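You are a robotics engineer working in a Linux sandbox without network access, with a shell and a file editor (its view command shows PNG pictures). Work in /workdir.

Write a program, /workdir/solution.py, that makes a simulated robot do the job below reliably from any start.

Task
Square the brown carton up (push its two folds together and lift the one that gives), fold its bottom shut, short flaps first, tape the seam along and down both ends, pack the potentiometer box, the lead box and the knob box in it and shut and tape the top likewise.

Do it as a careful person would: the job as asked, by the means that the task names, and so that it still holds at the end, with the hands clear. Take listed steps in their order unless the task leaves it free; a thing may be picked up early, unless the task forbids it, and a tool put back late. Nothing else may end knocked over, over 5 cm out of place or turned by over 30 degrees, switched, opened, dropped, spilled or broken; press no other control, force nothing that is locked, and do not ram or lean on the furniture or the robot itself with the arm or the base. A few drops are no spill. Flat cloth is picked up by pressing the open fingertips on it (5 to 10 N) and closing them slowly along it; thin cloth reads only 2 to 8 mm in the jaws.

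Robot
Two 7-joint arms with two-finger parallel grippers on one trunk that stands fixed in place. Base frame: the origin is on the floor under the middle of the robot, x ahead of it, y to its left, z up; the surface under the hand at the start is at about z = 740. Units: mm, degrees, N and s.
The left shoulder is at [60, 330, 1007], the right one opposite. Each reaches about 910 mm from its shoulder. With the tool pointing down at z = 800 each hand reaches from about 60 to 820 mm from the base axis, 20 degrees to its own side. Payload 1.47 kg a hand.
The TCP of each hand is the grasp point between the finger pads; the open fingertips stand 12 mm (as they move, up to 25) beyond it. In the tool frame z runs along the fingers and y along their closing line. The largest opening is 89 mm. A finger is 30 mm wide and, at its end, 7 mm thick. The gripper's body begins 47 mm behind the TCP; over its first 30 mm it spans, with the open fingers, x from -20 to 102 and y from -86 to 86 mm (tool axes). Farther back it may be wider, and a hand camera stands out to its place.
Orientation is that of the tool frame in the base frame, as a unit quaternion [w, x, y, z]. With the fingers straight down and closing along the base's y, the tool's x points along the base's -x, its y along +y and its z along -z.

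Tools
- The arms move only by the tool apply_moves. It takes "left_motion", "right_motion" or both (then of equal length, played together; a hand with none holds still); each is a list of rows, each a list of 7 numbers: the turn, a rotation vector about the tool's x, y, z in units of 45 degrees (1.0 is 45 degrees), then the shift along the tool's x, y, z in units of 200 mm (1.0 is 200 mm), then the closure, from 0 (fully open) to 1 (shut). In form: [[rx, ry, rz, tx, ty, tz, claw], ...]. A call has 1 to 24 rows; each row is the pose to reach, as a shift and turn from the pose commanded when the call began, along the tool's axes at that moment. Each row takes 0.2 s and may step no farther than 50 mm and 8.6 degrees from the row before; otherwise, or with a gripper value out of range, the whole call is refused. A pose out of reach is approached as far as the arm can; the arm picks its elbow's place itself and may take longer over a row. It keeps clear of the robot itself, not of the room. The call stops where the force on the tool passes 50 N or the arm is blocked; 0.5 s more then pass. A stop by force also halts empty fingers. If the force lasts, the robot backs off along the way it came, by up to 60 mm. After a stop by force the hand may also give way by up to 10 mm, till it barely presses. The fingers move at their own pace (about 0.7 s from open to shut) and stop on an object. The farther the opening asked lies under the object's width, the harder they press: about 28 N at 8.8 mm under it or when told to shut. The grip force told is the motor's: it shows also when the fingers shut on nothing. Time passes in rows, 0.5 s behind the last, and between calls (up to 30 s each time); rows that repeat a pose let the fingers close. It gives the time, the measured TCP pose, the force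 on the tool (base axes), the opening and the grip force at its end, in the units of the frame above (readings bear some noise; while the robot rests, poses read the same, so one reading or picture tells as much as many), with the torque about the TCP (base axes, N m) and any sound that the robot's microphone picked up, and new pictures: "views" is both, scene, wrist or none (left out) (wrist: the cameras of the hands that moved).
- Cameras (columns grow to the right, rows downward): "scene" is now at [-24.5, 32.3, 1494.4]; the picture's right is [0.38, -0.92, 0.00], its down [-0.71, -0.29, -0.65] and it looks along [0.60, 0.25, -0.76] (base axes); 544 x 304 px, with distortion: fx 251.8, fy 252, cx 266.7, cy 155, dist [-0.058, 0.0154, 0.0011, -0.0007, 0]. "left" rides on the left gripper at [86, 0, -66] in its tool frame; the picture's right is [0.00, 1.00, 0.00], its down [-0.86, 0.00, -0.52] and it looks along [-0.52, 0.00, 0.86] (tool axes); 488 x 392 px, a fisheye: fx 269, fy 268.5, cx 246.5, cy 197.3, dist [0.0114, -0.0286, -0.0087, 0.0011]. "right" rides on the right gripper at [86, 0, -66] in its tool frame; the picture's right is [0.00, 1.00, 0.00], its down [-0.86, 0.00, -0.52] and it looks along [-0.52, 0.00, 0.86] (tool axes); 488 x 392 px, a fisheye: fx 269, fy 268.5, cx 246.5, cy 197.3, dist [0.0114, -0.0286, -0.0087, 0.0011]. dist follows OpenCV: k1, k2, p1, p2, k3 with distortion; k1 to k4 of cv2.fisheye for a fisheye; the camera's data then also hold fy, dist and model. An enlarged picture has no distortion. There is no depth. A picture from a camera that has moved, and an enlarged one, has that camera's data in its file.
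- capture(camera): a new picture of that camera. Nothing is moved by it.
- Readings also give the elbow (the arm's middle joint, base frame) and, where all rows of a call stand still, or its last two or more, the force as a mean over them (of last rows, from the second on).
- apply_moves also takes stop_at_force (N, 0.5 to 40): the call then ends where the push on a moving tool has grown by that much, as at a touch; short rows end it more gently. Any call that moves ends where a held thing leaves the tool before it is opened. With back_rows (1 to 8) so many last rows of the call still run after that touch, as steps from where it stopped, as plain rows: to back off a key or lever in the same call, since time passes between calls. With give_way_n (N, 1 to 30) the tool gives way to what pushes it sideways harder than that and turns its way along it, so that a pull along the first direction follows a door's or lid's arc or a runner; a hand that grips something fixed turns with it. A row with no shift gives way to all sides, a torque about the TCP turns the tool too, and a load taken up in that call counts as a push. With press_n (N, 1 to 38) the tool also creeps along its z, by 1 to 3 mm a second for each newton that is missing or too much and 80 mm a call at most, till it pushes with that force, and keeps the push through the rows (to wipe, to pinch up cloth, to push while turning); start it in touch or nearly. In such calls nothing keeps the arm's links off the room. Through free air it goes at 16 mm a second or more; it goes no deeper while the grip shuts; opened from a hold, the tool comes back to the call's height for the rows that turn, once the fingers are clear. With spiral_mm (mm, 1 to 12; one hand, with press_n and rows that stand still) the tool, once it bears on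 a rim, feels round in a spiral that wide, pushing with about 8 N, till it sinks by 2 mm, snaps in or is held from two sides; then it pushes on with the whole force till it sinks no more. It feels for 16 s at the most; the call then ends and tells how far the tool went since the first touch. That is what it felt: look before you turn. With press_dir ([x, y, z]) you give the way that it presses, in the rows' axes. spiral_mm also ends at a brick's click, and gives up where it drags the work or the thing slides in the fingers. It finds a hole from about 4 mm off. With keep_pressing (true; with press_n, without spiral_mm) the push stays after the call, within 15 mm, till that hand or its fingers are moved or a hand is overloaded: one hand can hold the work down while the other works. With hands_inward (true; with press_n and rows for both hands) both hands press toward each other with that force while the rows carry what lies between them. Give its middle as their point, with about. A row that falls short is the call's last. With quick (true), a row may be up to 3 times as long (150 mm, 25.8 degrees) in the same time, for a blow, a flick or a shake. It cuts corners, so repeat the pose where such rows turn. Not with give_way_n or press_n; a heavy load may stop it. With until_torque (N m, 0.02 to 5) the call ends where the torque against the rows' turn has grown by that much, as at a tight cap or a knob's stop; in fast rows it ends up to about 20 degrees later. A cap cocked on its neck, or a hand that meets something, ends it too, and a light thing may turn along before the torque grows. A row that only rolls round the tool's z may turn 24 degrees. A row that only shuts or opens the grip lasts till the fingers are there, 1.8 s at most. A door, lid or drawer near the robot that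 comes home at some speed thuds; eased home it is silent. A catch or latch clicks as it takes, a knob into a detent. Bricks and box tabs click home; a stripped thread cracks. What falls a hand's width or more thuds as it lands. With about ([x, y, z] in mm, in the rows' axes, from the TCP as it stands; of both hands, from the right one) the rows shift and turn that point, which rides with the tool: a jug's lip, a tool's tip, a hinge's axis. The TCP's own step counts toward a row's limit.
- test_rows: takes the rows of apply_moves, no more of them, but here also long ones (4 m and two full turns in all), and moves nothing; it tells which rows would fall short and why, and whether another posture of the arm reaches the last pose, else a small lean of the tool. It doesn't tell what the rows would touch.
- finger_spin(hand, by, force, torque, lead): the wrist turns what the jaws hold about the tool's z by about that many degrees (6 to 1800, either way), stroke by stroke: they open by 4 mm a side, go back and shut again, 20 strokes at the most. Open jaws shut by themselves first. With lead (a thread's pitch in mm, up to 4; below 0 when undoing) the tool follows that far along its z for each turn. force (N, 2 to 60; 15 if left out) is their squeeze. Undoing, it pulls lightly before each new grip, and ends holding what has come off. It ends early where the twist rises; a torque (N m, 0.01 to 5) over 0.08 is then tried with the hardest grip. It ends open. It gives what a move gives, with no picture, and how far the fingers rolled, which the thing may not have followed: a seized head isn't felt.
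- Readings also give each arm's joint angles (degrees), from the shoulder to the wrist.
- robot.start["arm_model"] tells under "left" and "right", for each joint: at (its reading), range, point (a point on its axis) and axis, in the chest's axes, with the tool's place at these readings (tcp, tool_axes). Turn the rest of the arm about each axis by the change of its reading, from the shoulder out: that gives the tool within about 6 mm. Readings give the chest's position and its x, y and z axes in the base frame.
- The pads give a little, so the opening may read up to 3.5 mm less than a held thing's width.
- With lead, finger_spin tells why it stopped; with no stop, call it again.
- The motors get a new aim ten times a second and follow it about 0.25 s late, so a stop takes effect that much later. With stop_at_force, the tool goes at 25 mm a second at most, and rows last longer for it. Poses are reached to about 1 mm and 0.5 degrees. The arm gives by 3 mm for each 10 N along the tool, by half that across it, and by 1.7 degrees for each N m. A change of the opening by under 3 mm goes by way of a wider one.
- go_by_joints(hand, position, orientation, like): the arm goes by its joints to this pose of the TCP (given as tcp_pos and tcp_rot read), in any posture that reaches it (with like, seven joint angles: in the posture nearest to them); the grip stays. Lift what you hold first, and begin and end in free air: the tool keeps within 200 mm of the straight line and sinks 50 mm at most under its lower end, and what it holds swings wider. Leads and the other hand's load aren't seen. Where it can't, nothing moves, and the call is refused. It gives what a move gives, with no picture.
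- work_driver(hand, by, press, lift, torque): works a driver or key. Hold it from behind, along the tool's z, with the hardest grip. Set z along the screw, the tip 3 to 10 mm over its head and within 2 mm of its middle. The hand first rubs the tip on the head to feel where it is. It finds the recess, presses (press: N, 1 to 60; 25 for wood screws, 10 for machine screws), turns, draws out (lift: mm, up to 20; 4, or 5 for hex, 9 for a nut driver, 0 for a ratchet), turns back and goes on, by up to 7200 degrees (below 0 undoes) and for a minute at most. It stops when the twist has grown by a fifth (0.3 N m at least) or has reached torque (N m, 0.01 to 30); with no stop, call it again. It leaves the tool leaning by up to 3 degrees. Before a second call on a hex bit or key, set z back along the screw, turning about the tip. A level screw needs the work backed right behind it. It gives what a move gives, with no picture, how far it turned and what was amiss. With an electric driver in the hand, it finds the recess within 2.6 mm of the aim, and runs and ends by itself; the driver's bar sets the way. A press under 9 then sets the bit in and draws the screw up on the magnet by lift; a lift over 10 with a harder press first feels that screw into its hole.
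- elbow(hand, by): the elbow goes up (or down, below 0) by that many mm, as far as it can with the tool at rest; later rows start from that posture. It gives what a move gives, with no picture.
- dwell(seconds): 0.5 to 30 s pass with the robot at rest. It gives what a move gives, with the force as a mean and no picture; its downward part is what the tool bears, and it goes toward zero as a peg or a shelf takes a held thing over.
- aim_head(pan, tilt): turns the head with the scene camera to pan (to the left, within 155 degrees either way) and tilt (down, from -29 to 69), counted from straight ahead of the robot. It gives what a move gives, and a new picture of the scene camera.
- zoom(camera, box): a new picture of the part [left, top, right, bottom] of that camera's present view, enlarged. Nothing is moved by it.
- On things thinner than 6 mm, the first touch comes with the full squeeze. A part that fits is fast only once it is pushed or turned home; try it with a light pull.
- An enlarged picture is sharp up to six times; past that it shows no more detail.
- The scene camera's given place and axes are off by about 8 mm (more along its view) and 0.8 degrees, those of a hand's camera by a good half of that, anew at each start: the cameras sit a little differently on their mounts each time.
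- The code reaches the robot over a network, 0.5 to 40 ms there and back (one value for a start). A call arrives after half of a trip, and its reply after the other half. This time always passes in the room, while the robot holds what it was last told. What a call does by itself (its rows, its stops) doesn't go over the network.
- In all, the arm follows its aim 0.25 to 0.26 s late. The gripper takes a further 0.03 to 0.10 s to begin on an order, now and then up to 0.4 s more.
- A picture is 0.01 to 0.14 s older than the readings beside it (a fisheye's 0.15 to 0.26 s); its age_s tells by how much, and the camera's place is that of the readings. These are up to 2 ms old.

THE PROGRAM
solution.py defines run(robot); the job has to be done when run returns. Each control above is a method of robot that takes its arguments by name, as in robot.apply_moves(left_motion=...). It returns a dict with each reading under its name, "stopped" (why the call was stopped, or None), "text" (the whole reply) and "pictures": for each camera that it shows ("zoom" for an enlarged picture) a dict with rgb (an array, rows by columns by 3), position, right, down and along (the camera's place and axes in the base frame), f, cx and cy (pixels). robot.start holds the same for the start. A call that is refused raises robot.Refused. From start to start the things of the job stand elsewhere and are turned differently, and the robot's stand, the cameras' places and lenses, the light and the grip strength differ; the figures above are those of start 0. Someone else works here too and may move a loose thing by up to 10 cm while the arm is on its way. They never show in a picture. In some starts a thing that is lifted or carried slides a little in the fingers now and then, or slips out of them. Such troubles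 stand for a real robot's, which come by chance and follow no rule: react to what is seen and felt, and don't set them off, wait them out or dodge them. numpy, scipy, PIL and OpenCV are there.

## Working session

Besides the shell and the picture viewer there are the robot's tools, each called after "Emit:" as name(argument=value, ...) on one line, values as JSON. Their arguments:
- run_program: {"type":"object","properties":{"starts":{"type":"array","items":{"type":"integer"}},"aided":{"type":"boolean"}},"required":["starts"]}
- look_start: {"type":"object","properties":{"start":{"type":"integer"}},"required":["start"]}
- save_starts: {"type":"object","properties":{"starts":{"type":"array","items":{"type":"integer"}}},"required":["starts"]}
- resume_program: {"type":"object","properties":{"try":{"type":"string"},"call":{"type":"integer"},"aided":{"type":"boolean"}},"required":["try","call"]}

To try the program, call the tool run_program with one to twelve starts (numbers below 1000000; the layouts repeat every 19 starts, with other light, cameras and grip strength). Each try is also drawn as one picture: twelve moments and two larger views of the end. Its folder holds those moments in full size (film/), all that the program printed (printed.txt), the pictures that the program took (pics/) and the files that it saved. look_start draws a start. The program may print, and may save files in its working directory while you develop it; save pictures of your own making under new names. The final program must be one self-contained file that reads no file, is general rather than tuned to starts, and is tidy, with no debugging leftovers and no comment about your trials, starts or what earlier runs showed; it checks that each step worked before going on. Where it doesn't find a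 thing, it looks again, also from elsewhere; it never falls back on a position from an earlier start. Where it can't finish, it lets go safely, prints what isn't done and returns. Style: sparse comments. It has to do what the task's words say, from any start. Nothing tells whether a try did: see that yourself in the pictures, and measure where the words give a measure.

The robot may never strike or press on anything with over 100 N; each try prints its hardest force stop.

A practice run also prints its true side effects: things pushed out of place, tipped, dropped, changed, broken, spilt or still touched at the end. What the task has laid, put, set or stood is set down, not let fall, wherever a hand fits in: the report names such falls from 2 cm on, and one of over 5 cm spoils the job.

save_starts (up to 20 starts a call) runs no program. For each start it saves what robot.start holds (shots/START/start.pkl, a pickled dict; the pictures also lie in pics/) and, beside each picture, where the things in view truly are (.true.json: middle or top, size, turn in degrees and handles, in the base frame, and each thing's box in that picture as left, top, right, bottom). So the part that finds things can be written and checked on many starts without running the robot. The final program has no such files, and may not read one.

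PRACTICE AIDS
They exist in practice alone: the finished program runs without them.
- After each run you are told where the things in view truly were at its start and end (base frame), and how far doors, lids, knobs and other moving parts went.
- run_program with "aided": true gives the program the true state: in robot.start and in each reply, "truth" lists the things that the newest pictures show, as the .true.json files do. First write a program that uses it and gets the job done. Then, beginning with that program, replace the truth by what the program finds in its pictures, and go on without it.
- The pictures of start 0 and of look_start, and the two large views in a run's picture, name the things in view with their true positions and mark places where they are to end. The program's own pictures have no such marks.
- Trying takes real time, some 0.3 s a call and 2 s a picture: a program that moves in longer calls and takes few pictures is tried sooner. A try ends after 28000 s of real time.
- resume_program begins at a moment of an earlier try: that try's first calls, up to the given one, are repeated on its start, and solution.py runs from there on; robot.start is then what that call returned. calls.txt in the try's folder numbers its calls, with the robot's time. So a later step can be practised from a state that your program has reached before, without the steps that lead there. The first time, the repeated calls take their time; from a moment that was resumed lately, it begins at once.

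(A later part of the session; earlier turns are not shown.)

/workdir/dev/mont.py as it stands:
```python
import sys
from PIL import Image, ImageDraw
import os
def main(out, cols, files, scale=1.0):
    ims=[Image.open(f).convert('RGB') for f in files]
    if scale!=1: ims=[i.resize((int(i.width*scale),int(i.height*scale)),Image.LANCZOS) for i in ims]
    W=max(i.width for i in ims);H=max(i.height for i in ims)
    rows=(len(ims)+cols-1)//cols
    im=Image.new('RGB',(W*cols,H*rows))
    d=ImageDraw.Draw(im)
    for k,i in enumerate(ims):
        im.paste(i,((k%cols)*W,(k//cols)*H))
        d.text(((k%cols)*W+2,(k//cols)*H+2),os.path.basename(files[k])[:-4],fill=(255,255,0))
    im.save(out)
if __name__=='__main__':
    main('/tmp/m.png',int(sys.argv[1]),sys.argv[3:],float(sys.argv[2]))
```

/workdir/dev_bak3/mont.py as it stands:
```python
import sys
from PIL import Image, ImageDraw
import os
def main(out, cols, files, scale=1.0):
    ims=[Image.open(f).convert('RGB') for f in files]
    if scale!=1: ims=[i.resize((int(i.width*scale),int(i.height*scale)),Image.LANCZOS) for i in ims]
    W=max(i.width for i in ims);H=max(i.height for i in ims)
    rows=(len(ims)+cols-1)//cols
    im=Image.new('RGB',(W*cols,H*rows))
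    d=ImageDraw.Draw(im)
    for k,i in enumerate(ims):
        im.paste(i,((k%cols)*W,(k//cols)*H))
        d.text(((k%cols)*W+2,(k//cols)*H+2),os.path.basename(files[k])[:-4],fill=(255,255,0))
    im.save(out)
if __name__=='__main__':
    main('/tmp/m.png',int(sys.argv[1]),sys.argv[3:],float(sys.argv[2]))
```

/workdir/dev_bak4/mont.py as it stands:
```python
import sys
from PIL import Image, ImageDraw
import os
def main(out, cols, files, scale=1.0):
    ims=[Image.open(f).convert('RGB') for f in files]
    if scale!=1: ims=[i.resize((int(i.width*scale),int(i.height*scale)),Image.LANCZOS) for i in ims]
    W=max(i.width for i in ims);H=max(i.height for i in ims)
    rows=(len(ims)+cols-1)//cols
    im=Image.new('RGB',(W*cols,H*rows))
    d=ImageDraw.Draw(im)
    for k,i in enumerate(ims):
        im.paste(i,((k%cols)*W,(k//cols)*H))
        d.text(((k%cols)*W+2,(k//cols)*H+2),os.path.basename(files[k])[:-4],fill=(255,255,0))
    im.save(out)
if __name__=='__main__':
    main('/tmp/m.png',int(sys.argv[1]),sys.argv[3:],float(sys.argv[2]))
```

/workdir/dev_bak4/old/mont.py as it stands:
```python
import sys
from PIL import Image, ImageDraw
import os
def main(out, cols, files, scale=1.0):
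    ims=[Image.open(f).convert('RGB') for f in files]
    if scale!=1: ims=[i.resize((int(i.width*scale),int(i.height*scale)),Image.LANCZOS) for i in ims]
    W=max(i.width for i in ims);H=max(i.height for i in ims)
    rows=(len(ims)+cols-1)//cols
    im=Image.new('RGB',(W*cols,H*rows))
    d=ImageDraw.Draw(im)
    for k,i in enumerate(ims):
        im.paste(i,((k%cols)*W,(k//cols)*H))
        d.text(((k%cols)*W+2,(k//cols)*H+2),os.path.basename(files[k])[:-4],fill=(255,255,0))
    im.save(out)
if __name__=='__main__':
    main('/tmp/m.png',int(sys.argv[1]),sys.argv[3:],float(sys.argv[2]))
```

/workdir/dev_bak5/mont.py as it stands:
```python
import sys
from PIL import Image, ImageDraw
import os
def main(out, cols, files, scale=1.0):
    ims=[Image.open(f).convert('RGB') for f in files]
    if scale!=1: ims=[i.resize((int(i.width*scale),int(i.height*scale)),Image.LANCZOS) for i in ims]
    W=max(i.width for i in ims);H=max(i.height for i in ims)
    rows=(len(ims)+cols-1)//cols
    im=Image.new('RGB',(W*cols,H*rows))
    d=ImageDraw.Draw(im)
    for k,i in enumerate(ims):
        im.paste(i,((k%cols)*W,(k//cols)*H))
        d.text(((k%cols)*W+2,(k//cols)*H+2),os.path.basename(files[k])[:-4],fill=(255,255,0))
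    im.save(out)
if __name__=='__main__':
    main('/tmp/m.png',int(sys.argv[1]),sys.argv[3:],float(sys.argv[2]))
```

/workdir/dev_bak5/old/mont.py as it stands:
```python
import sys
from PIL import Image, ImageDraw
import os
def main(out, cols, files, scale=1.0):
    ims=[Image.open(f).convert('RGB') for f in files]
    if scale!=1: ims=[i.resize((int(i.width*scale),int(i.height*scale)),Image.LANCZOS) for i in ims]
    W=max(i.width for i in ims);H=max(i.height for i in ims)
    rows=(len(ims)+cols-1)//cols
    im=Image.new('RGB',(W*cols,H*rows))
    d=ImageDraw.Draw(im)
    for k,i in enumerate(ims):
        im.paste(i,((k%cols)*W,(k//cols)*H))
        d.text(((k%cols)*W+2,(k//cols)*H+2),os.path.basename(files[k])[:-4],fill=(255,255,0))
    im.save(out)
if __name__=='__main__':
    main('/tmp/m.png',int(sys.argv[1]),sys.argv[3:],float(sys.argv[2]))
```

Emit:
run_program(starts=[200,201,202,203,204,205,206,207,208,209,210,211])

```text
start 200: the program ran to its end; ended at 1009 s after 554 calls; force stops 0; side effects: none; picture: runs/066_start200/film.png
truly, at the start (base frame, mm): brown carton middle [618.0, 37.0, 742.0], turned -90.0 degrees; potentiometer box middle [498.0, 227.0, 760.0], turned -33.0 degrees; brown carton inside top [573.0, 37.0, 818.0], turned -90.0 degrees; lead box middle [629.0, 357.0, 760.0], turned -179.0 degrees; knob box middle [728.0, 223.0, 760.0], turned -123.0 degrees; brown carton back bottom flap middle [529.0, -113.0, 751.0], turned to 0.0 degrees (shut 90.0, open 0.0); brown carton front bottom flap middle [529.0, 37.0, 742.0], turned to 0.0 degrees (shut 90.0, open 0.0); brown carton left bottom flap middle [533.0, 73.0, 748.0], turned to 0.0 degrees (shut 90.0, open 0.0); brown carton back wall middle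 [618.0, -113.0, 751.0], turned to 178.0 degrees (shut 90.0, open 0.0); brown carton left wall middle [618.0, 72.0, 748.0], turned to 2.0 degrees (shut 90.0, open 0.0); brown carton back top flap middle [707.0, -113.0, 751.0], turned to 0.0 degrees (shut 90.0, open 0.0); brown carton front top flap middle [707.0, 37.0, 742.0], turned to 0.0 degrees (shut 90.0, open 0.0); brown carton left top flap middle [703.0, 72.0, 748.0], turned to 0.0 degrees (shut 90.0, open 0.0); red tape gun middle [647.0, -374.0, 769.0], turned 10.0 degrees
truly, at the end (base frame, mm): brown carton middle [525.0, -48.0, 792.0], turned 179.0 degrees; brown carton back top flap middle [521.0, 68.0, 844.0], turned to 88.8 degrees (shut 90.0, open 0.0); brown carton right top flap middle [450.0, 32.0, 839.0], turned to 89.7 degrees (shut 90.0, open 0.0)
truly, parts that move: brown carton back bottom flap turns from 90 (shut) to 0 (open) degrees: 0 at the start, 0 to 90.5 on the way, 90 at the end; brown carton front bottom flap turns from 90 (shut) to 0 (open) degrees: 0 at the start, 0 to 90.4 on the way, 90 at the end; brown carton left bottom flap turns from 90 (shut) to 0 (open) degrees: 0 at the start, 0 to 159.1 on the way, 89.7 at the end; brown carton back wall turns from 90 (shut) to 0 (open) degrees: 178 at the start, 45 to 178 on the way, 92.5 at the end; brown carton left wall turns from 90 (shut) to 0 (open) degrees: 2 at the start, 2 to 135 on the way, 87.5 at the end; brown carton back top flap turns from 90 (shut) to 0 (open) degrees: 0 at the start, -71.4 to 88.9 on the way, 88.8 at the end; brown carton front top flap turns from 90 (shut) to 0 (open) degrees: 0 at the start, -70.7 to 88.8 on the way, 88.8 at the end; brown carton left top flap turns from 90 (shut) to 0 (open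) degrees: 0 at the start, -0.6 to 105.3 on the way, 89.7 at the end
Trouble: the roller doesn't meet the carton
The carton is packed and taped.

start 201: the program ran to its end; ended at 836 s after 447 calls; force stops 0; side effects: none; picture: runs/066_start201/film.png
truly, at the start (base frame, mm): potentiometer box middle [377.0, 364.0, 760.0], turned 142.0 degrees; brown carton inside top [468.0, 68.0, 818.0], turned -120.0 degrees; lead box middle [531.0, 295.0, 760.0], turned -89.0 degrees; knob box middle [639.0, 256.0, 760.0], turned 141.0 degrees; brown carton front top flap middle [583.0, 0.0, 742.0], turned to 0.0 degrees (shut 90.0, open 0.0); brown carton left top flap middle [597.0, 33.0, 748.0], turned to 0.0 degrees (shut 90.0, open 0.0); brown carton back top flap middle [508.0, -129.0, 751.0], turned to 0.0 degrees (shut 90.0, open 0.0); brown carton left wall middle [524.0, 75.0, 748.0], turned to 2.0 degrees (shut 90.0, open 0.0); brown carton back wall middle [431.0, -84.0, 751.0], turned to 178.0 degrees (shut 90.0, open 0.0); carton leaflet middle [808.0, -40.0, 873.0], turned -99.0 degrees; brown carton left bottom flap middle [451.0, 118.0, 748.0], turned to 0.0 degrees (shut 90.0, open 0.0); brown carton front bottom flap middle [430.0, 90.0, 742.0], turned to 0.0 degrees (shut 90.0, open 0.0); brown carton back bottom flap middle [354.0, -40.0, 751.0], turned to 0.0 degrees (shut 90.0, open 0.0); red tape gun middle [571.0, -369.0, 769.0], turned 0.0 degrees
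truly, at the end (base frame, mm): brown carton middle [514.0, -38.0, 794.0], turned 177.0 degrees; brown carton back top flap middle [512.0, 79.0, 844.0], turned to 88.8 degrees (shut 90.0, open 0.0); brown carton right top flap middle [440.0, 45.0, 840.0], turned to 89.7 degrees (shut 90.0, open 0.0)
truly, parts that move: brown carton front top flap turns from 90 (shut) to 0 (open) degrees: 0 at the start, -69 to 89.2 on the way, 89.1 at the end; brown carton left top flap turns from 90 (shut) to 0 (open) degrees: 0 at the start, -1 to 106.3 on the way, 89.7 at the end; brown carton back top flap turns from 90 (shut) to 0 (open) degrees: 0 at the start, -76 to 88.9 on the way, 88.8 at the end; brown carton left wall turns from 90 (shut) to 0 (open) degrees: 2 at the start, 2 to 135 on the way, 87.4 at the end; brown carton back wall turns from 90 (shut) to 0 (open) degrees: 178 at the start, 45 to 178 on the way, 92.6 at the end; brown carton left bottom flap turns from 90 (shut) to 0 (open) degrees: 0 at the start, 0 to 161.7 on the way, 89.7 at the end; brown carton front bottom flap turns from 90 (shut) to 0 (open) degrees: 0 at the start, 0 to 89.3 on the way, 89.3 at the end; brown carton back bottom flap turns from 90 (shut) to 0 (open) degrees: 0 at the start, 0 to 89.4 on the way, 89.4 at the end
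The carton is packed and taped.

start 202: the program ran to its end; ended at 833 s after 450 calls; force stops 0; side effects: none; picture: runs/066_start202/film.png
truly, at the start (base frame, mm): brown carton middle [571.0, 145.0, 742.0], turned -91.0 degrees; potentiometer box middle [525.0, 340.0, 760.0], turned -23.0 degrees; brown carton inside top [526.0, 146.0, 818.0], turned -91.0 degrees; lead box middle [640.0, 471.0, 760.0], turned -4.0 degrees; knob box middle [768.0, 385.0, 760.0], turned -93.0 degrees; brown carton back bottom flap middle [480.0, -3.0, 751.0], turned to 0.0 degrees (shut 90.0, open 0.0); brown carton back wall middle [569.0, -5.0, 751.0], turned to 178.0 degrees (shut 90.0, open 0.0); brown carton front bottom flap middle [482.0, 147.0, 742.0], turned to 0.0 degrees (shut 90.0, open 0.0); brown carton left bottom flap middle [487.0, 182.0, 748.0], turned to 0.0 degrees (shut 90.0, open 0.0); brown carton left wall middle [571.0, 180.0, 748.0], turned to 2.0 degrees (shut 90.0, open 0.0); brown carton back top flap middle [657.0, -6.0, 751.0], turned to 0.0 degrees (shut 90.0, open 0.0); brown carton front top flap middle [660.0, 144.0, 742.0], turned to 0.0 degrees (shut 90.0, open 0.0); brown carton left top flap middle [656.0, 179.0, 748.0], turned to 0.0 degrees (shut 90.0, open 0.0); red tape gun middle [537.0, -297.0, 769.0], turned 36.0 degrees
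truly, at the end (base frame, mm): brown carton middle [509.0, -42.0, 792.0], turned 178.0 degrees; brown carton back top flap middle [506.0, 73.0, 843.0], turned to 89.4 degrees (shut 90.0, open 0.0); brown carton right top flap middle [435.0, 38.0, 839.0], turned to 89.7 degrees (shut 90.0, open 0.0)
truly, parts that move: brown carton back bottom flap turns from 90 (shut) to 0 (open) degrees: 0 at the start, 0 to 90.2 on the way, 90 at the end; brown carton back wall turns from 90 (shut) to 0 (open) degrees: 178 at the start, 45 to 178 on the way, 92.5 at the end; brown carton front bottom flap turns from 90 (shut) to 0 (open) degrees: 0 at the start, 0 to 90.4 on the way, 90 at the end; brown carton left bottom flap turns from 90 (shut) to 0 (open) degrees: 0 at the start, 0 to 160.4 on the way, 89.7 at the end; brown carton left wall turns from 90 (shut) to 0 (open) degrees: 2 at the start, 2 to 135 on the way, 87.5 at the end; brown carton back top flap turns from 90 (shut) to 0 (open) degrees: 0 at the start, -71.3 to 89.7 on the way, 89.4 at the end; brown carton front top flap turns from 90 (shut) to 0 (open) degrees: 0 at the start, -72 to 89.7 on the way, 89.7 at the end; brown carton left top flap turns from 90 (shut) to 0 (open) degrees: 0 at the start, 0 to 105.7 on the way, 89.7 at the end
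The carton is packed and taped.

start 203: the program ran to its end; ended at 847 s after 452 calls; force stops 0; side effects: none; picture: runs/066_start203/film.png
truly, at the start (base frame, mm): potentiometer box middle [292.0, 242.0, 760.0], turned 92.0 degrees; brown carton inside top [488.0, 79.0, 818.0], turned -126.0 degrees; lead box middle [411.0, 292.0, 760.0], turned 129.0 degrees; knob box middle [561.0, 295.0, 760.0], turned 147.0 degrees; brown carton back wall middle [437.0, -69.0, 751.0], turned to 178.0 degrees (shut 90.0, open 0.0); brown carton back bottom flap middle [365.0, -18.0, 751.0], turned to 0.0 degrees (shut 90.0, open 0.0); brown carton left wall middle [544.0, 81.0, 748.0], turned to 2.0 degrees (shut 90.0, open 0.0); brown carton front bottom flap middle [452.0, 104.0, 742.0], turned to 0.0 degrees (shut 90.0, open 0.0); brown carton left bottom flap middle [475.0, 131.0, 748.0], turned to 0.0 degrees (shut 90.0, open 0.0); brown carton back top flap middle [509.0, -121.0, 751.0], turned to 0.0 degrees (shut 90.0, open 0.0); brown carton right bottom flap middle [347.0, -49.0, 744.0], turned to -0.0 degrees (shut 90.0, open 0.0); brown carton front top flap middle [596.0, 1.0, 742.0], turned to 0.0 degrees (shut 90.0, open 0.0); brown carton left top flap middle [614.0, 32.0, 748.0], turned to 0.0 degrees (shut 90.0, open 0.0); carton leaflet middle [795.0, -32.0, 873.0], turned -96.0 degrees
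truly, at the end (base frame, mm): brown carton middle [513.0, -41.0, 792.0], turned 179.0 degrees; brown carton back top flap middle [509.0, 75.0, 844.0], turned to 89.0 degrees (shut 90.0, open 0.0); brown carton right top flap middle [438.0, 39.0, 839.0], turned to 89.7 degrees (shut 90.0, open 0.0)
truly, parts that move: brown carton back wall turns from 90 (shut) to 0 (open) degrees: 178 at the start, 45 to 178 on the way, 92.6 at the end; brown carton back bottom flap turns from 90 (shut) to 0 (open) degrees: 0 at the start, 0 to 90.6 on the way, 90 at the end; brown carton left wall turns from 90 (shut) to 0 (open) degrees: 2 at the start, 2 to 135 on the way, 87.4 at the end; brown carton front bottom flap turns from 90 (shut) to 0 (open) degrees: 0 at the start, 0 to 90.4 on the way, 90 at the end; brown carton left bottom flap turns from 90 (shut) to 0 (open) degrees: 0 at the start, 0 to 160.4 on the way, 89.7 at the end; brown carton back top flap turns from 90 (shut) to 0 (open) degrees: 0 at the start, -70.7 to 89.1 on the way, 89 at the end; brown carton right bottom flap turns from 90 (shut) to 0 (open) degrees: -0 at the start, -0 to 172 on the way, 89.7 at the end; brown carton front top flap turns from 90 (shut) to 0 (open) degrees: 0 at the start, -70 to 89.2 on the way, 89.2 at the end
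The carton is packed and taped.

start 204: the program ran to its end; ended at 626 s after 529 calls; force stops 0; side effects: none; picture: runs/066_start204/film.png
truly, at the start (base frame, mm): brown carton middle [382.0, 128.0, 742.0], turned -98.0 degrees; potentiometer box middle [325.0, 390.0, 760.0], turned 173.0 degrees; brown carton inside top [338.0, 134.0, 818.0], turned -98.0 degrees; lead box middle [537.0, 288.0, 760.0], turned -113.0 degrees; knob box middle [616.0, 444.0, 760.0], turned 120.0 degrees; brown carton front top flap middle [470.0, 115.0, 742.0], turned to 0.0 degrees (shut 90.0, open 0.0); brown carton left top flap middle [471.0, 150.0, 748.0], turned to 0.0 degrees (shut 90.0, open 0.0); brown carton back top flap middle [449.0, -33.0, 751.0], turned to 0.0 degrees (shut 90.0, open 0.0); brown carton left wall middle [387.0, 163.0, 748.0], turned to 2.0 degrees (shut 90.0, open 0.0); brown carton back wall middle [361.0, -21.0, 751.0], turned to 178.0 degrees (shut 90.0, open 0.0); brown carton left bottom flap middle [303.0, 175.0, 748.0], turned to 0.0 degrees (shut 90.0, open 0.0); brown carton front bottom flap middle [294.0, 140.0, 742.0], turned to 0.0 degrees (shut 90.0, open 0.0); brown carton back bottom flap middle [273.0, -8.0, 751.0], turned to 0.0 degrees (shut 90.0, open 0.0); carton leaflet middle [779.0, 100.0, 873.0], turned -99.0 degrees
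truly, at the end (base frame, mm): brown carton middle [441.0, 43.0, 792.0], turned 153.0 degrees; potentiometer box middle [505.0, 103.0, 767.0], turned 65.0 degrees; brown carton inside top [476.0, 112.0, 748.0], turned 153.0 degrees; lead box middle [604.0, 197.0, 766.0], turned -23.0 degrees; knob box middle [616.0, 444.0, 760.0], turned 120.0 degrees; brown carton back top flap middle [519.0, 211.0, 865.0], turned to -55.4 degrees (shut 90.0, open 0.0); brown carton right top flap middle [374.0, 163.0, 877.0], turned to 0.8 degrees (shut 90.0, open 0.0); brown carton left top flap middle [574.0, 63.0, 877.0], turned to -1.5 degrees (shut 90.0, open 0.0); brown carton front top flap middle [430.0, 22.0, 873.0], turned to -39.5 degrees (shut 90.0, open 0.0); brown carton back wall middle [505.0, 183.0, 792.0], turned to 92.5 degrees (shut 90.0, open 0.0); brown carton right wall middle [373.0, 164.0, 792.0], turned to 87.5 degrees (shut 90.0, open 0.0)
truly, parts that move: brown carton front top flap turns from 90 (shut) to 0 (open) degrees: 0 at the start, -70.7 to 0.6 on the way, -39.5 at the end; brown carton left top flap turns from 90 (shut) to 0 (open) degrees: 0 at the start, -3.7 to 0 on the way, -1.5 at the end; brown carton back top flap turns from 90 (shut) to 0 (open) degrees: 0 at the start, -103.5 to 4.2 on the way, -55.4 at the end; brown carton left wall turns from 90 (shut) to 0 (open) degrees: 2 at the start, 2 to 135 on the way, 87.5 at the end; brown carton back wall turns from 90 (shut) to 0 (open) degrees: 178 at the start, 45 to 178 on the way, 92.5 at the end; brown carton left bottom flap turns from 90 (shut) to 0 (open) degrees: 0 at the start, 0 to 159.9 on the way, 89.9 at the end; brown carton front bottom flap turns from 90 (shut) to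 0 (open) degrees: 0 at the start, 0 to 90.4 on the way, 90.2 at the end; brown carton back bottom flap turns from 90 (shut) to 0 (open) degrees: 0 at the start, 0 to 90.6 on the way, 89.9 at the end
Trouble: a move was stopped: stopped in row 15 (left hand): the held thing left the tool; the commanded pose is now the measured one
Trouble: the lead box can't be seen as expected
Trouble: the lead box can't be seen as expected
Trouble: the lead box can't be seen as expected
Trouble: the lead box can't be seen as expected
Stopped, since the lead box can't be seen as expected. Not done: packing the three boxes, folding the top shut, taping the top.

start 205: the program ran to its end; ended at 877 s after 476 calls; force stops 0; side effects: none; picture: runs/066_start205/film.png
truly, at the start (base frame, mm): brown carton middle [442.0, -21.0, 742.0], turned -106.0 degrees; potentiometer box middle [440.0, 246.0, 760.0], turned 152.0 degrees; brown carton inside top [399.0, -9.0, 818.0], turned -106.0 degrees; lead box middle [659.0, 374.0, 760.0], turned 166.0 degrees; knob box middle [675.0, 253.0, 760.0], turned 17.0 degrees; brown carton left wall middle [452.0, 12.0, 748.0], turned to 2.0 degrees (shut 90.0, open 0.0); brown carton back wall middle [400.0, -165.0, 751.0], turned to 178.0 degrees (shut 90.0, open 0.0); brown carton front top flap middle [527.0, -46.0, 742.0], turned to 0.0 degrees (shut 90.0, open 0.0); brown carton left top flap middle [533.0, -11.0, 748.0], turned to 0.0 degrees (shut 90.0, open 0.0); brown carton back top flap middle [485.0, -190.0, 751.0], turned to 0.0 degrees (shut 90.0, open 0.0); brown carton left bottom flap middle [370.0, 36.0, 748.0], turned to 0.0 degrees (shut 90.0, open 0.0); brown carton front bottom flap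 middle [356.0, 4.0, 742.0], turned to 0.0 degrees (shut 90.0, open 0.0); brown carton back bottom flap middle [315.0, -140.0, 751.0], turned to 0.0 degrees (shut 90.0, open 0.0); carton leaflet middle [825.0, -30.0, 873.0], turned -78.0 degrees; red tape gun middle [527.0, -421.0, 769.0], turned 20.0 degrees
truly, at the end (base frame, mm): brown carton middle [511.0, -42.0, 792.0], turned 177.0 degrees; brown carton back top flap middle [511.0, 74.0, 844.0], turned to 88.1 degrees (shut 90.0, open 0.0); brown carton right top flap middle [438.0, 40.0, 839.0], turned to 89.6 degrees (shut 90.0, open 0.0)
truly, parts that move: brown carton left wall turns from 90 (shut) to 0 (open) degrees: 2 at the start, 2 to 135 on the way, 87.8 at the end; brown carton back wall turns from 90 (shut) to 0 (open) degrees: 178 at the start, 45 to 178 on the way, 92.2 at the end; brown carton front top flap turns from 90 (shut) to 0 (open) degrees: 0 at the start, -71.7 to 88.3 on the way, 88.3 at the end; brown carton left top flap turns from 90 (shut) to 0 (open) degrees: 0 at the start, -0.4 to 105.9 on the way, 89.6 at the end; brown carton back top flap turns from 90 (shut) to 0 (open) degrees: 0 at the start, -70.5 to 88.2 on the way, 88.1 at the end; brown carton left bottom flap turns from 90 (shut) to 0 (open) degrees: 0 at the start, 0 to 160.2 on the way, 89.7 at the end; brown carton front bottom flap turns from 90 (shut) to 0 (open) degrees: 0 at the start, 0 to 90.4 on the way, 90 at the end; brown carton back bottom flap turns from 90 (shut) to 0 (open) degrees: 0 at the start, 0 to 90.6 on the way, 90 at the end
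Trouble: a move was stopped: stopped in row 7 (right hand): the held thing left the tool; the commanded pose is now the measured one
The carton is packed and taped.

start 206: the program ran to its end; ended at 843 s after 450 calls; force stops 0; side effects: none; picture: runs/066_start206/film.png
truly, at the start (base frame, mm): brown carton middle [554.0, -17.0, 742.0], turned -75.0 degrees; potentiometer box middle [438.0, 361.0, 760.0], turned 174.0 degrees; brown carton inside top [511.0, -29.0, 818.0], turned -75.0 degrees; lead box middle [489.0, 243.0, 760.0], turned -81.0 degrees; knob box middle [660.0, 322.0, 760.0], turned -27.0 degrees; brown carton left bottom flap middle [463.0, -5.0, 748.0], turned to 0.0 degrees (shut 90.0, open 0.0); brown carton front bottom flap middle [469.0, -40.0, 742.0], turned to 0.0 degrees (shut 90.0, open 0.0); brown carton left wall middle [545.0, 17.0, 748.0], turned to 2.0 degrees (shut 90.0, open 0.0); brown carton back bottom flap middle [507.0, -185.0, 751.0], turned to 0.0 degrees (shut 90.0, open 0.0); brown carton back wall middle [593.0, -162.0, 751.0], turned to 178.0 degrees (shut 90.0, open 0.0); brown carton left top flap middle [628.0, 38.0, 748.0], turned to 0.0 degrees (shut 90.0, open 0.0); brown carton front top flap middle [640.0, 5.0, 742.0], turned to 0.0 degrees (shut 90.0, open 0.0); brown carton back top flap middle [679.0, -139.0, 751.0], turned to 0.0 degrees (shut 90.0, open 0.0); red tape gun middle [597.0, -380.0, 769.0], turned 5.0 degrees
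truly, at the end (base frame, mm): brown carton middle [515.0, -44.0, 792.0], turned 180.0 degrees; brown carton back top flap middle [509.0, 71.0, 843.0], turned to 89.7 degrees (shut 90.0, open 0.0); brown carton right top flap middle [439.0, 35.0, 839.0], turned to 89.7 degrees (shut 90.0, open 0.0)
truly, parts that move: brown carton left bottom flap turns from 90 (shut) to 0 (open) degrees: 0 at the start, 0 to 160.4 on the way, 89.7 at the end; brown carton front bottom flap turns from 90 (shut) to 0 (open) degrees: 0 at the start, 0 to 90.4 on the way, 90 at the end; brown carton left wall turns from 90 (shut) to 0 (open) degrees: 2 at the start, 2 to 135 on the way, 87.4 at the end; brown carton back bottom flap turns from 90 (shut) to 0 (open) degrees: 0 at the start, 0 to 90.6 on the way, 90 at the end; brown carton back wall turns from 90 (shut) to 0 (open) degrees: 178 at the start, 45 to 178 on the way, 92.6 at the end; brown carton left top flap turns from 90 (shut) to 0 (open) degrees: 0 at the start, -0.3 to 104.3 on the way, 89.7 at the end; brown carton front top flap turns from 90 (shut) to 0 (open) degrees: 0 at the start, -71.6 to 90.1 on the way, 90 at the end; brown carton back top flap turns from 90 (shut) to 0 (open) degrees: 0 at the start, -72.4 to 90 on the way, 89.7 at the end
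The carton is packed and taped.

start 207: the program ran to its end; ended at 806 s after 428 calls; force stops 0; side effects: none; picture: runs/066_start207/film.png
truly, at the start (base frame, mm): brown carton middle [468.0, 87.0, 742.0], turned -90.0 degrees; potentiometer box middle [353.0, 400.0, 760.0], turned 176.0 degrees; brown carton inside top [423.0, 87.0, 818.0], turned -90.0 degrees; lead box middle [492.0, 354.0, 760.0], turned 102.0 degrees; knob box middle [649.0, 271.0, 760.0], turned 50.0 degrees; brown carton back wall middle [468.0, -62.0, 751.0], turned to 178.0 degrees (shut 90.0, open 0.0); brown carton back bottom flap middle [379.0, -62.0, 751.0], turned to 0.0 degrees (shut 90.0, open 0.0); brown carton back top flap middle [557.0, -62.0, 751.0], turned to 0.0 degrees (shut 90.0, open 0.0); brown carton left wall middle [468.0, 123.0, 748.0], turned to 2.0 degrees (shut 90.0, open 0.0); brown carton front bottom flap middle [379.0, 87.0, 742.0], turned to 0.0 degrees (shut 90.0, open 0.0); brown carton front top flap middle [557.0, 87.0, 742.0], turned to 0.0 degrees (shut 90.0, open 0.0); brown carton left bottom flap middle [383.0, 123.0, 748.0], turned to 0.0 degrees (shut 90.0, open 0.0); brown carton left top flap middle [553.0, 123.0, 748.0], turned to 0.0 degrees (shut 90.0, open 0.0); red tape gun middle [497.0, -324.0, 769.0], turned 10.0 degrees; carton leaflet middle [847.0, 13.0, 873.0], turned -90.0 degrees
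truly, at the end (base frame, mm): brown carton middle [514.0, -37.0, 792.0], turned 178.0 degrees; brown carton back top flap middle [511.0, 78.0, 843.0], turned to 89.4 degrees (shut 90.0, open 0.0); brown carton right top flap middle [439.0, 43.0, 839.0], turned to 89.7 degrees (shut 90.0, open 0.0)
truly, parts that move: brown carton back wall turns from 90 (shut) to 0 (open) degrees: 178 at the start, 45 to 178 on the way, 92.5 at the end; brown carton back bottom flap turns from 90 (shut) to 0 (open) degrees: 0 at the start, 0 to 90.5 on the way, 90 at the end; brown carton back top flap turns from 90 (shut) to 0 (open) degrees: 0 at the start, -72.3 to 89.4 on the way, 89.4 at the end; brown carton left wall turns from 90 (shut) to 0 (open) degrees: 2 at the start, 2 to 135 on the way, 87.5 at the end; brown carton front bottom flap turns from 90 (shut) to 0 (open) degrees: 0 at the start, 0 to 90.4 on the way, 90 at the end; brown carton front top flap turns from 90 (shut) to 0 (open) degrees: 0 at the start, -71.5 to 89.6 on the way, 89.6 at the end; brown carton left bottom flap turns from 90 (shut) to 0 (open) degrees: 0 at the start, 0 to 160.5 on the way, 89.7 at the end; brown carton left top flap turns from 90 (shut) to 0 (open) degrees: 0 at the start, 0 to 105.7 on the way, 89.7 at the end
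The carton is packed and taped.

start 208: the program ran to its end; ended at 1017 s after 544 calls; force stops 0; side effects: none; picture: runs/066_start208/film.png
truly, at the start (base frame, mm): brown carton middle [576.0, 62.0, 742.0], turned -87.0 degrees; potentiometer box middle [616.0, 397.0, 760.0], turned 94.0 degrees; brown carton inside top [531.0, 60.0, 818.0], turned -87.0 degrees; lead box middle [715.0, 262.0, 760.0], turned 34.0 degrees; knob box middle [782.0, 391.0, 760.0], turned -137.0 degrees; brown carton back bottom flap middle [494.0, -92.0, 751.0], turned to 0.0 degrees (shut 90.0, open 0.0); brown carton back wall middle [583.0, -88.0, 751.0], turned to 178.0 degrees (shut 90.0, open 0.0); brown carton front bottom flap middle [487.0, 57.0, 742.0], turned to 0.0 degrees (shut 90.0, open 0.0); brown carton left bottom flap middle [489.0, 93.0, 748.0], turned to 0.0 degrees (shut 90.0, open 0.0); brown carton left wall middle [574.0, 97.0, 748.0], turned to 2.0 degrees (shut 90.0, open 0.0); brown carton back top flap middle [672.0, -83.0, 751.0], turned to 0.0 degrees (shut 90.0, open 0.0); brown carton front top flap middle [664.0, 66.0, 742.0], turned to 0.0 degrees (shut 90.0, open 0.0); brown carton left top flap middle [659.0, 101.0, 748.0], turned to 0.0 degrees (shut 90.0, open 0.0)
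truly, at the end (base frame, mm): brown carton middle [527.0, -39.0, 792.0], turned 178.0 degrees; brown carton back top flap middle [525.0, 76.0, 843.0], turned to 89.9 degrees (shut 90.0, open 0.0); brown carton right top flap middle [453.0, 42.0, 839.0], turned to 89.8 degrees (shut 90.0, open 0.0)
truly, parts that move: brown carton back bottom flap turns from 90 (shut) to 0 (open) degrees: 0 at the start, 0 to 90.6 on the way, 90 at the end; brown carton back wall turns from 90 (shut) to 0 (open) degrees: 178 at the start, 45 to 178 on the way, 92.5 at the end; brown carton front bottom flap turns from 90 (shut) to 0 (open) degrees: 0 at the start, 0 to 90.5 on the way, 90 at the end; brown carton left bottom flap turns from 90 (shut) to 0 (open) degrees: 0 at the start, 0 to 162.7 on the way, 89.7 at the end; brown carton left wall turns from 90 (shut) to 0 (open) degrees: 2 at the start, 2 to 135 on the way, 87.5 at the end; brown carton back top flap turns from 90 (shut) to 0 (open) degrees: 0 at the start, -71.8 to 90.1 on the way, 89.9 at the end; brown carton front top flap turns from 90 (shut) to 0 (open) degrees: 0 at the start, -70.3 to 90.2 on the way, 90.1 at the end; brown carton left top flap turns from 90 (shut) to 0 (open) degrees: 0 at the start, -0.8 to 108.8 on the way, 89.8 at the end
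Trouble: the roller doesn't meet the carton
The carton is packed and taped.

start 209: the program ran to its end; ended at 854 s after 452 calls; force stops 0; side effects: none; picture: runs/066_start209/film.png
truly, at the start (base frame, mm): brown carton middle [515.0, 99.0, 742.0], turned -76.0 degrees; potentiometer box middle [518.0, 340.0, 760.0], turned -14.0 degrees; brown carton inside top [472.0, 89.0, 818.0], turned -76.0 degrees; lead box middle [495.0, 498.0, 760.0], turned 79.0 degrees; knob box middle [719.0, 398.0, 760.0], turned -140.0 degrees; brown carton back wall middle [551.0, -47.0, 751.0], turned to 178.0 degrees (shut 90.0, open 0.0); brown carton back bottom flap middle [464.0, -67.0, 751.0], turned to 0.0 degrees (shut 90.0, open 0.0); brown carton left wall middle [507.0, 133.0, 748.0], turned to 2.0 degrees (shut 90.0, open 0.0); brown carton front bottom flap middle [429.0, 78.0, 742.0], turned to 0.0 degrees (shut 90.0, open 0.0); brown carton back top flap middle [637.0, -26.0, 751.0], turned to 0.0 degrees (shut 90.0, open 0.0); brown carton left bottom flap middle [425.0, 113.0, 748.0], turned to 0.0 degrees (shut 90.0, open 0.0); brown carton front top flap middle [602.0, 120.0, 742.0], turned to 0.0 degrees (shut 90.0, open 0.0); brown carton left top flap middle [590.0, 153.0, 748.0], turned to 0.0 degrees (shut 90.0, open 0.0); red tape gun middle [521.0, -255.0, 769.0], turned 25.0 degrees; carton leaflet middle [835.0, -7.0, 873.0], turned -97.0 degrees
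truly, at the end (base frame, mm): brown carton middle [519.0, -38.0, 792.0], turned -180.0 degrees; brown carton back top flap middle [512.0, 77.0, 844.0], turned to 89.1 degrees (shut 90.0, open 0.0); brown carton right top flap middle [442.0, 40.0, 839.0], turned to 89.7 degrees (shut 90.0, open 0.0)
truly, parts that move: brown carton back wall turns from 90 (shut) to 0 (open) degrees: 178 at the start, 45 to 178 on the way, 92.6 at the end; brown carton back bottom flap turns from 90 (shut) to 0 (open) degrees: 0 at the start, 0 to 90 on the way, 90 at the end; brown carton left wall turns from 90 (shut) to 0 (open) degrees: 2 at the start, 2 to 135 on the way, 87.4 at the end; brown carton front bottom flap turns from 90 (shut) to 0 (open) degrees: 0 at the start, 0 to 90 on the way, 90 at the end; brown carton back top flap turns from 90 (shut) to 0 (open) degrees: 0 at the start, -69.9 to 89.3 on the way, 89.1 at the end; brown carton left bottom flap turns from 90 (shut) to 0 (open) degrees: 0 at the start, 0 to 161.6 on the way, 89.7 at the end; brown carton front top flap turns from 90 (shut) to 0 (open) degrees: 0 at the start, -73.8 to 89.5 on the way, 89.4 at the end; brown carton left top flap turns from 90 (shut) to 0 (open) degrees: 0 at the start, -0.2 to 104 on the way, 89.7 at the end
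The carton is packed and taped.

start 210: the program ran to its end; ended at 832 s after 460 calls; force stops 0; side effects: none; picture: runs/066_start210/film.png
truly, at the start (base frame, mm): brown carton middle [533.0, 57.0, 742.0], turned -101.0 degrees; potentiometer box middle [474.0, 269.0, 760.0], turned -62.0 degrees; brown carton inside top [489.0, 66.0, 818.0], turned -101.0 degrees; lead box middle [701.0, 204.0, 760.0], turned -17.0 degrees; knob box middle [679.0, 357.0, 760.0], turned -95.0 degrees; brown carton back bottom flap middle [418.0, -73.0, 751.0], turned to 0.0 degrees (shut 90.0, open 0.0); brown carton back wall middle [505.0, -90.0, 751.0], turned to 178.0 degrees (shut 90.0, open 0.0); brown carton back top flap middle [593.0, -106.0, 751.0], turned to 0.0 degrees (shut 90.0, open 0.0); brown carton front bottom flap middle [446.0, 74.0, 742.0], turned to 0.0 degrees (shut 90.0, open 0.0); brown carton left bottom flap middle [456.0, 108.0, 748.0], turned to 0.0 degrees (shut 90.0, open 0.0); brown carton left wall middle [539.0, 92.0, 748.0], turned to 2.0 degrees (shut 90.0, open 0.0); brown carton front top flap middle [620.0, 41.0, 742.0], turned to 0.0 degrees (shut 90.0, open 0.0); brown carton left top flap middle [623.0, 76.0, 748.0], turned to 0.0 degrees (shut 90.0, open 0.0); red tape gun middle [547.0, -374.0, 769.0], turned 10.0 degrees
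truly, at the end (base frame, mm): brown carton middle [516.0, -40.0, 792.0], turned 178.0 degrees; brown carton back top flap middle [513.0, 76.0, 844.0], turned to 89.1 degrees (shut 90.0, open 0.0); brown carton right top flap middle [441.0, 41.0, 839.0], turned to 89.7 degrees (shut 90.0, open 0.0)
truly, parts that move: brown carton back bottom flap turns from 90 (shut) to 0 (open) degrees: 0 at the start, 0 to 90.6 on the way, 90 at the end; brown carton back wall turns from 90 (shut) to 0 (open) degrees: 178 at the start, 45 to 178 on the way, 92.6 at the end; brown carton back top flap turns from 90 (shut) to 0 (open) degrees: 0 at the start, -73 to 89.2 on the way, 89.1 at the end; brown carton front bottom flap turns from 90 (shut) to 0 (open) degrees: 0 at the start, 0 to 90.4 on the way, 90 at the end; brown carton left bottom flap turns from 90 (shut) to 0 (open) degrees: 0 at the start, 0 to 159.8 on the way, 89.7 at the end; brown carton left wall turns from 90 (shut) to 0 (open) degrees: 2 at the start, 2 to 135 on the way, 87.4 at the end; brown carton front top flap turns from 90 (shut) to 0 (open) degrees: 0 at the start, -71.8 to 89.5 on the way, 89.4 at the end; brown carton left top flap turns from 90 (shut) to 0 (open) degrees: 0 at the start, -0.8 to 103.8 on the way, 89.7 at the end
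The carton is packed and taped.

start 211: the program ran to its end; ended at 856 s after 466 calls; force stops 0; side effects: none; picture: runs/066_start211/film.png
truly, at the start (base frame, mm): brown carton middle [488.0, 153.0, 742.0], turned -86.0 degrees; potentiometer box middle [382.0, 337.0, 760.0], turned 104.0 degrees; brown carton inside top [444.0, 150.0, 818.0], turned -86.0 degrees; lead box middle [595.0, 304.0, 760.0], turned -1.0 degrees; knob box middle [603.0, 405.0, 760.0], turned 16.0 degrees; brown carton back wall middle [498.0, 4.0, 751.0], turned to 178.0 degrees (shut 90.0, open 0.0); brown carton back bottom flap middle [409.0, -2.0, 751.0], turned to 0.0 degrees (shut 90.0, open 0.0); brown carton back top flap middle [587.0, 9.0, 751.0], turned to 0.0 degrees (shut 90.0, open 0.0); brown carton front bottom flap middle [400.0, 147.0, 742.0], turned to 0.0 degrees (shut 90.0, open 0.0); brown carton left wall middle [486.0, 188.0, 748.0], turned to 2.0 degrees (shut 90.0, open 0.0); brown carton left bottom flap middle [401.0, 183.0, 748.0], turned to 0.0 degrees (shut 90.0, open 0.0); brown carton front top flap middle [577.0, 159.0, 742.0], turned to 0.0 degrees (shut 90.0, open 0.0); brown carton left top flap middle [571.0, 194.0, 748.0], turned to 0.0 degrees (shut 90.0, open 0.0); red tape gun middle [497.0, -274.0, 769.0], turned 10.0 degrees; carton leaflet middle [847.0, 62.0, 873.0], turned -90.0 degrees
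truly, at the end (base frame, mm): brown carton middle [515.0, -37.0, 792.0], turned 178.0 degrees; brown carton back top flap middle [513.0, 79.0, 843.0], turned to 89.8 degrees (shut 90.0, open 0.0); brown carton right top flap middle [441.0, 44.0, 839.0], turned to 89.7 degrees (shut 90.0, open 0.0)
truly, parts that move: brown carton back wall turns from 90 (shut) to 0 (open) degrees: 178 at the start, 45 to 178 on the way, 92.6 at the end; brown carton back bottom flap turns from 90 (shut) to 0 (open) degrees: 0 at the start, 0 to 90 on the way, 90 at the end; brown carton back top flap turns from 90 (shut) to 0 (open) degrees: 0 at the start, -72.8 to 90 on the way, 89.8 at the end; brown carton front bottom flap turns from 90 (shut) to 0 (open) degrees: 0 at the start, 0 to 90.1 on the way, 90 at the end; brown carton left wall turns from 90 (shut) to 0 (open) degrees: 2 at the start, 2 to 135 on the way, 87.4 at the end; brown carton left bottom flap turns from 90 (shut) to 0 (open) degrees: 0 at the start, 0 to 160.7 on the way, 89.7 at the end; brown carton front top flap turns from 90 (shut) to 0 (open) degrees: 0 at the start, -71.2 to 90.1 on the way, 90 at the end; brown carton left top flap turns from 90 (shut) to 0 (open) degrees: 0 at the start, -0.4 to 106.9 on the way, 89.7 at the end
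Trouble: a move was stopped: stopped in row 12 (right hand): the held thing left the tool; the commanded pose is now the measured one
The carton is packed and taped.
```

View /workdir/runs/066_start204/film.png

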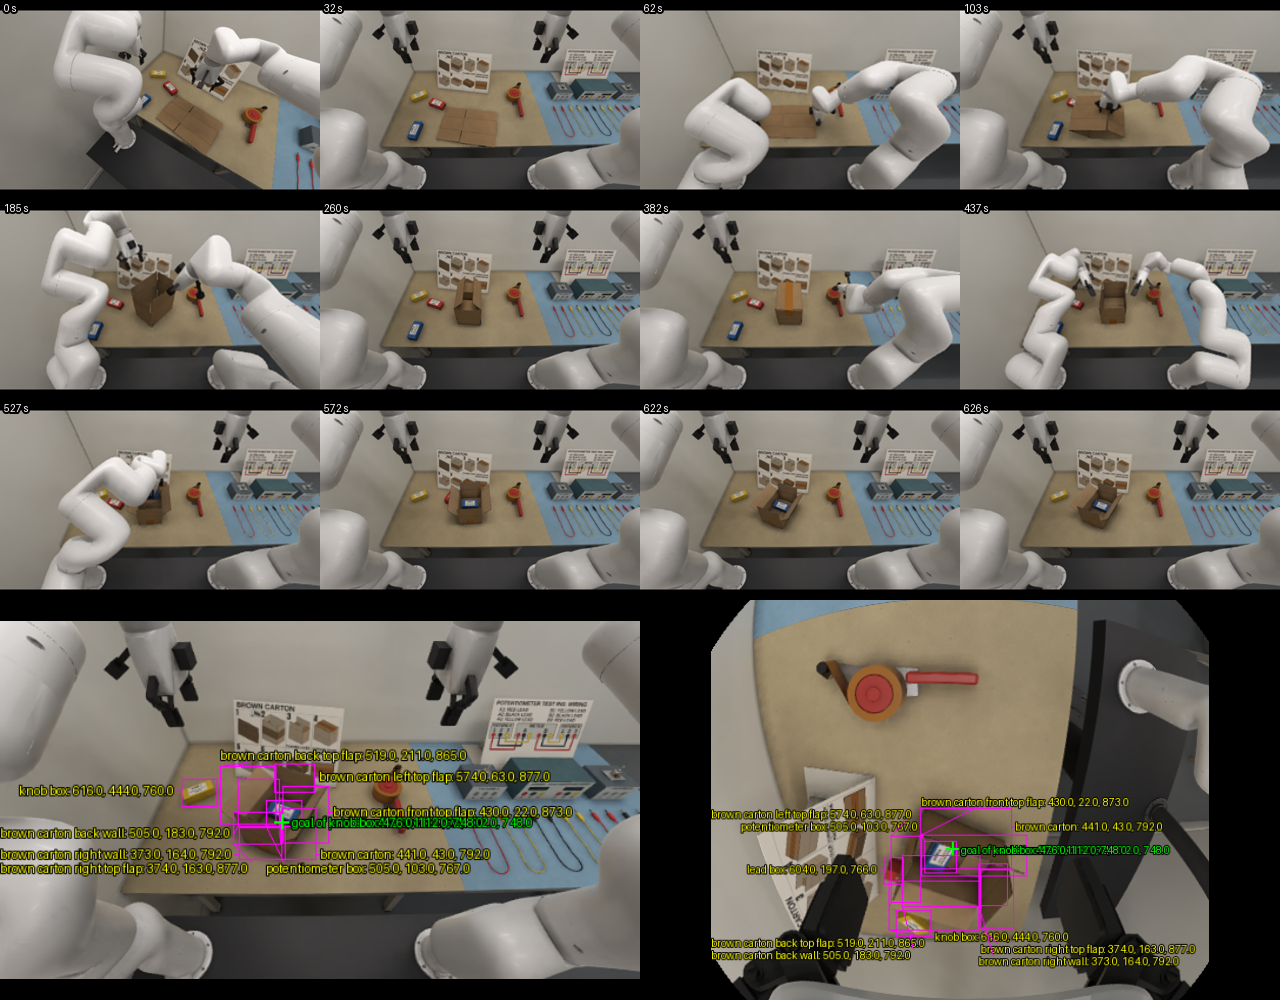

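```bash
cd /workdir; grep -n "held thing\|stopped" runs/066_start204/calls.txt | cut -c1-200 | tail; sed -n 325,365p runs/066_start204/calls.txt | cut -c1-170; ls runs/066_start204/pics | tail -60 | tr '\n' ' '
```

```text
325 510.3 s go_by_joints
326 512.0 s apply_moves
327 513.1 s apply_moves
328 513.1 s capture
329 513.1 s zoom
330 515.3 s apply_moves
331 516.6 s apply_moves
332 517.7 s apply_moves
333 522.2 s apply_moves
334 522.2 s zoom
335 526.7 s apply_moves
336 530.6 s apply_moves
337 533.5 s apply_moves
338 537.7 s apply_moves
339 539.7 s apply_moves
340 541.7 s go_by_joints
341 541.7 s zoom
342 541.8 s capture
343 541.8 s zoom
344 541.8 s zoom
345 542.0 s capture
346 542.0 s zoom
347 542.0 s capture
348 542.1 s zoom
349 542.2 s zoom
350 554.2 s go_by_joints
351 556.0 s apply_moves
352 557.1 s apply_moves
353 557.1 s capture
354 557.1 s zoom
355 559.2 s apply_moves
356 561.0 s apply_moves
357 562.2 s apply_moves
358 565.6 s apply_moves
359 567.5 s apply_moves
360 572.0 s go_by_joints
361 572.0 s zoom
362 572.1 s capture
363 572.1 s zoom
364 572.2 s capture
365 572.3 s zoom
541_zoom.json 541_zoom.png 542_right.json 542_right.png 543_zoom.json 543_zoom.png 544_right.json 544_right.png 545_zoom.json 545_zoom.png 546_zoom.json 546_zoom.png 547_left.json 547_left.png 548_zoom.json 548_zoom.png 549_scene.json 549_scene.png 550_zoom.json 550_zoom.png 551_zoom.json 551_zoom.png 552_zoom.json 552_zoom.png 553_left.json 553_left.png 554_left.json 554_left.png 555_zoom.json 555_zoom.png 556_left.json 556_left.png 557_zoom.json 557_zoom.png 558_left.json 558_left.png 559_zoom.json 559_zoom.png 560_left.json 560_left.png 561_zoom.json 561_zoom.png 562_right.json 562_right.png 563_right.json 563_right.png 564_zoom.json 564_zoom.png 565_right.json 565_right.png 566_zoom.json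 566_zoom.png 567_right.json 567_right.png 568_zoom.json 568_zoom.png 569_right.json 569_right.png 570_zoom.json 570_zoom.png 
```

```bash
cd /workdir; sed -n 366,440p runs/066_start204/calls.txt | awk '{printf "%s:%s:%s | ", $1,$2,$4}'; echo; ls runs/066_start204/pics | grep png | sed -n '150,230p' | tr '\n' ' '; ls runs/066_start204/film
```

```text
366:572.3:zoom | 367:572.4:zoom | 368:572.4:capture | 369:572.5:capture | 370:572.6:zoom | 371:572.6:capture | 372:572.6:zoom | 373:572.7:capture | 374:572.7:zoom | 375:572.7:capture | 376:572.8:zoom | 377:579.3:go_by_joints | 378:581.1:apply_moves | 379:582.5:apply_moves | 380:582.5:capture | 381:582.5:zoom | 382:582.6:zoom | 383:584.5:apply_moves | 384:585.7:apply_moves | 385:587.9:go_by_joints | 386:587.9:capture | 387:588.0:zoom | 388:588.0:zoom | 389:588.1:zoom | 390:588.1:capture | 391:588.2:capture | 392:588.3:zoom | 393:588.3:capture | 394:588.3:zoom | 395:588.4:capture | 396:588.4:zoom | 397:588.4:capture | 398:588.5:zoom | 399:595.2:go_by_joints | 400:597.0:apply_moves | 401:598.6:apply_moves | 402:598.6:capture | 403:598.6:zoom | 404:598.7:zoom | 405:600.5:apply_moves | 406:602.1:apply_moves | 407:604.3:go_by_joints | 408:604.3:capture | 409:604.4:zoom | 410:604.5:zoom | 411:604.5:zoom | 412:604.5:capture | 413:604.6:capture | 414:604.6:zoom | 415:604.7:capture | 416:604.7:zoom | 417:604.8:capture | 418:604.8:zoom | 419:604.8:capture | 420:604.9:zoom | 421:612.5:go_by_joints | 422:614.2:apply_moves | 423:615.8:apply_moves | 424:615.8:capture | 425:615.8:zoom | 426:615.9:zoom | 427:617.2:apply_moves | 428:618.8:apply_moves | 429:621.0:go_by_joints | 430:621.0:capture | 431:621.1:zoom | 432:621.1:zoom | 433:621.2:zoom | 434:621.2:capture | 435:621.3:capture | 436:621.3:zoom | 437:621.4:capture | 438:621.4:zoom |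 439:621.5:capture | 440:621.5:zoom | 
431_left.png 432_left.png 433_zoom.png 434_left.png 435_zoom.png 436_left.png 437_zoom.png 438_left.png 439_zoom.png 443_left.png 444_zoom.png 445_zoom.png 449_scene.png 450_zoom.png 451_zoom.png 452_zoom.png 453_left.png 454_left.png 455_zoom.png 456_left.png 457_zoom.png 458_left.png 459_zoom.png 460_left.png 461_zoom.png 465_left.png 466_zoom.png 467_zoom.png 471_scene.png 472_zoom.png 473_zoom.png 474_zoom.png 475_left.png 476_left.png 477_zoom.png 478_left.png 479_zoom.png 480_left.png 481_zoom.png 482_left.png 483_zoom.png 484_right.png 485_right.png 486_zoom.png 487_right.png 488_zoom.png 489_right.png 490_zoom.png 491_right.png 492_zoom.png 493_zoom.png 494_scene.png 495_zoom.png 496_zoom.png 497_left.png 498_zoom.png 499_scene.png 500_zoom.png 501_zoom.png 502_zoom.png 503_left.png 504_left.png 505_zoom.png 506_left.png 507_zoom.png 508_left.png 509_zoom.png 510_left.png 511_zoom.png 512_right.png 513_right.png 514_zoom.png 515_right.png 516_zoom.png 517_right.png 518_zoom.png 519_right.png 520_zoom.png 521_zoom.png 522_left.png 523_zoom.png 00_0s.png
01_32s.png
02_62s.png
03_103s.png
04_185s.png
05_260s.png
06_382s.png
07_437s.png
08_527s.png
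09_572s.png
10_622s.png
11_626s.png
```

```bash
cd /workdir; ls runs/066_start204/pics | grep png | sed -n '128,152p' | tr '\n' ' '; cd runs/066_start204/pics; python3 /workdir/dev/mont.py 4 0.7 $(ls *.png | sed -n '138,161p')
```

```text
403_left.png 404_zoom.png 405_scene.png 406_zoom.png 407_zoom.png 408_zoom.png 409_left.png 410_left.png 411_zoom.png 412_left.png 413_zoom.png 414_left.png 415_zoom.png 416_left.png 417_zoom.png 421_left.png 422_zoom.png 423_zoom.png 427_scene.png 428_zoom.png 429_zoom.png 430_zoom.png 431_left.png 432_left.png 433_zoom.png 
```

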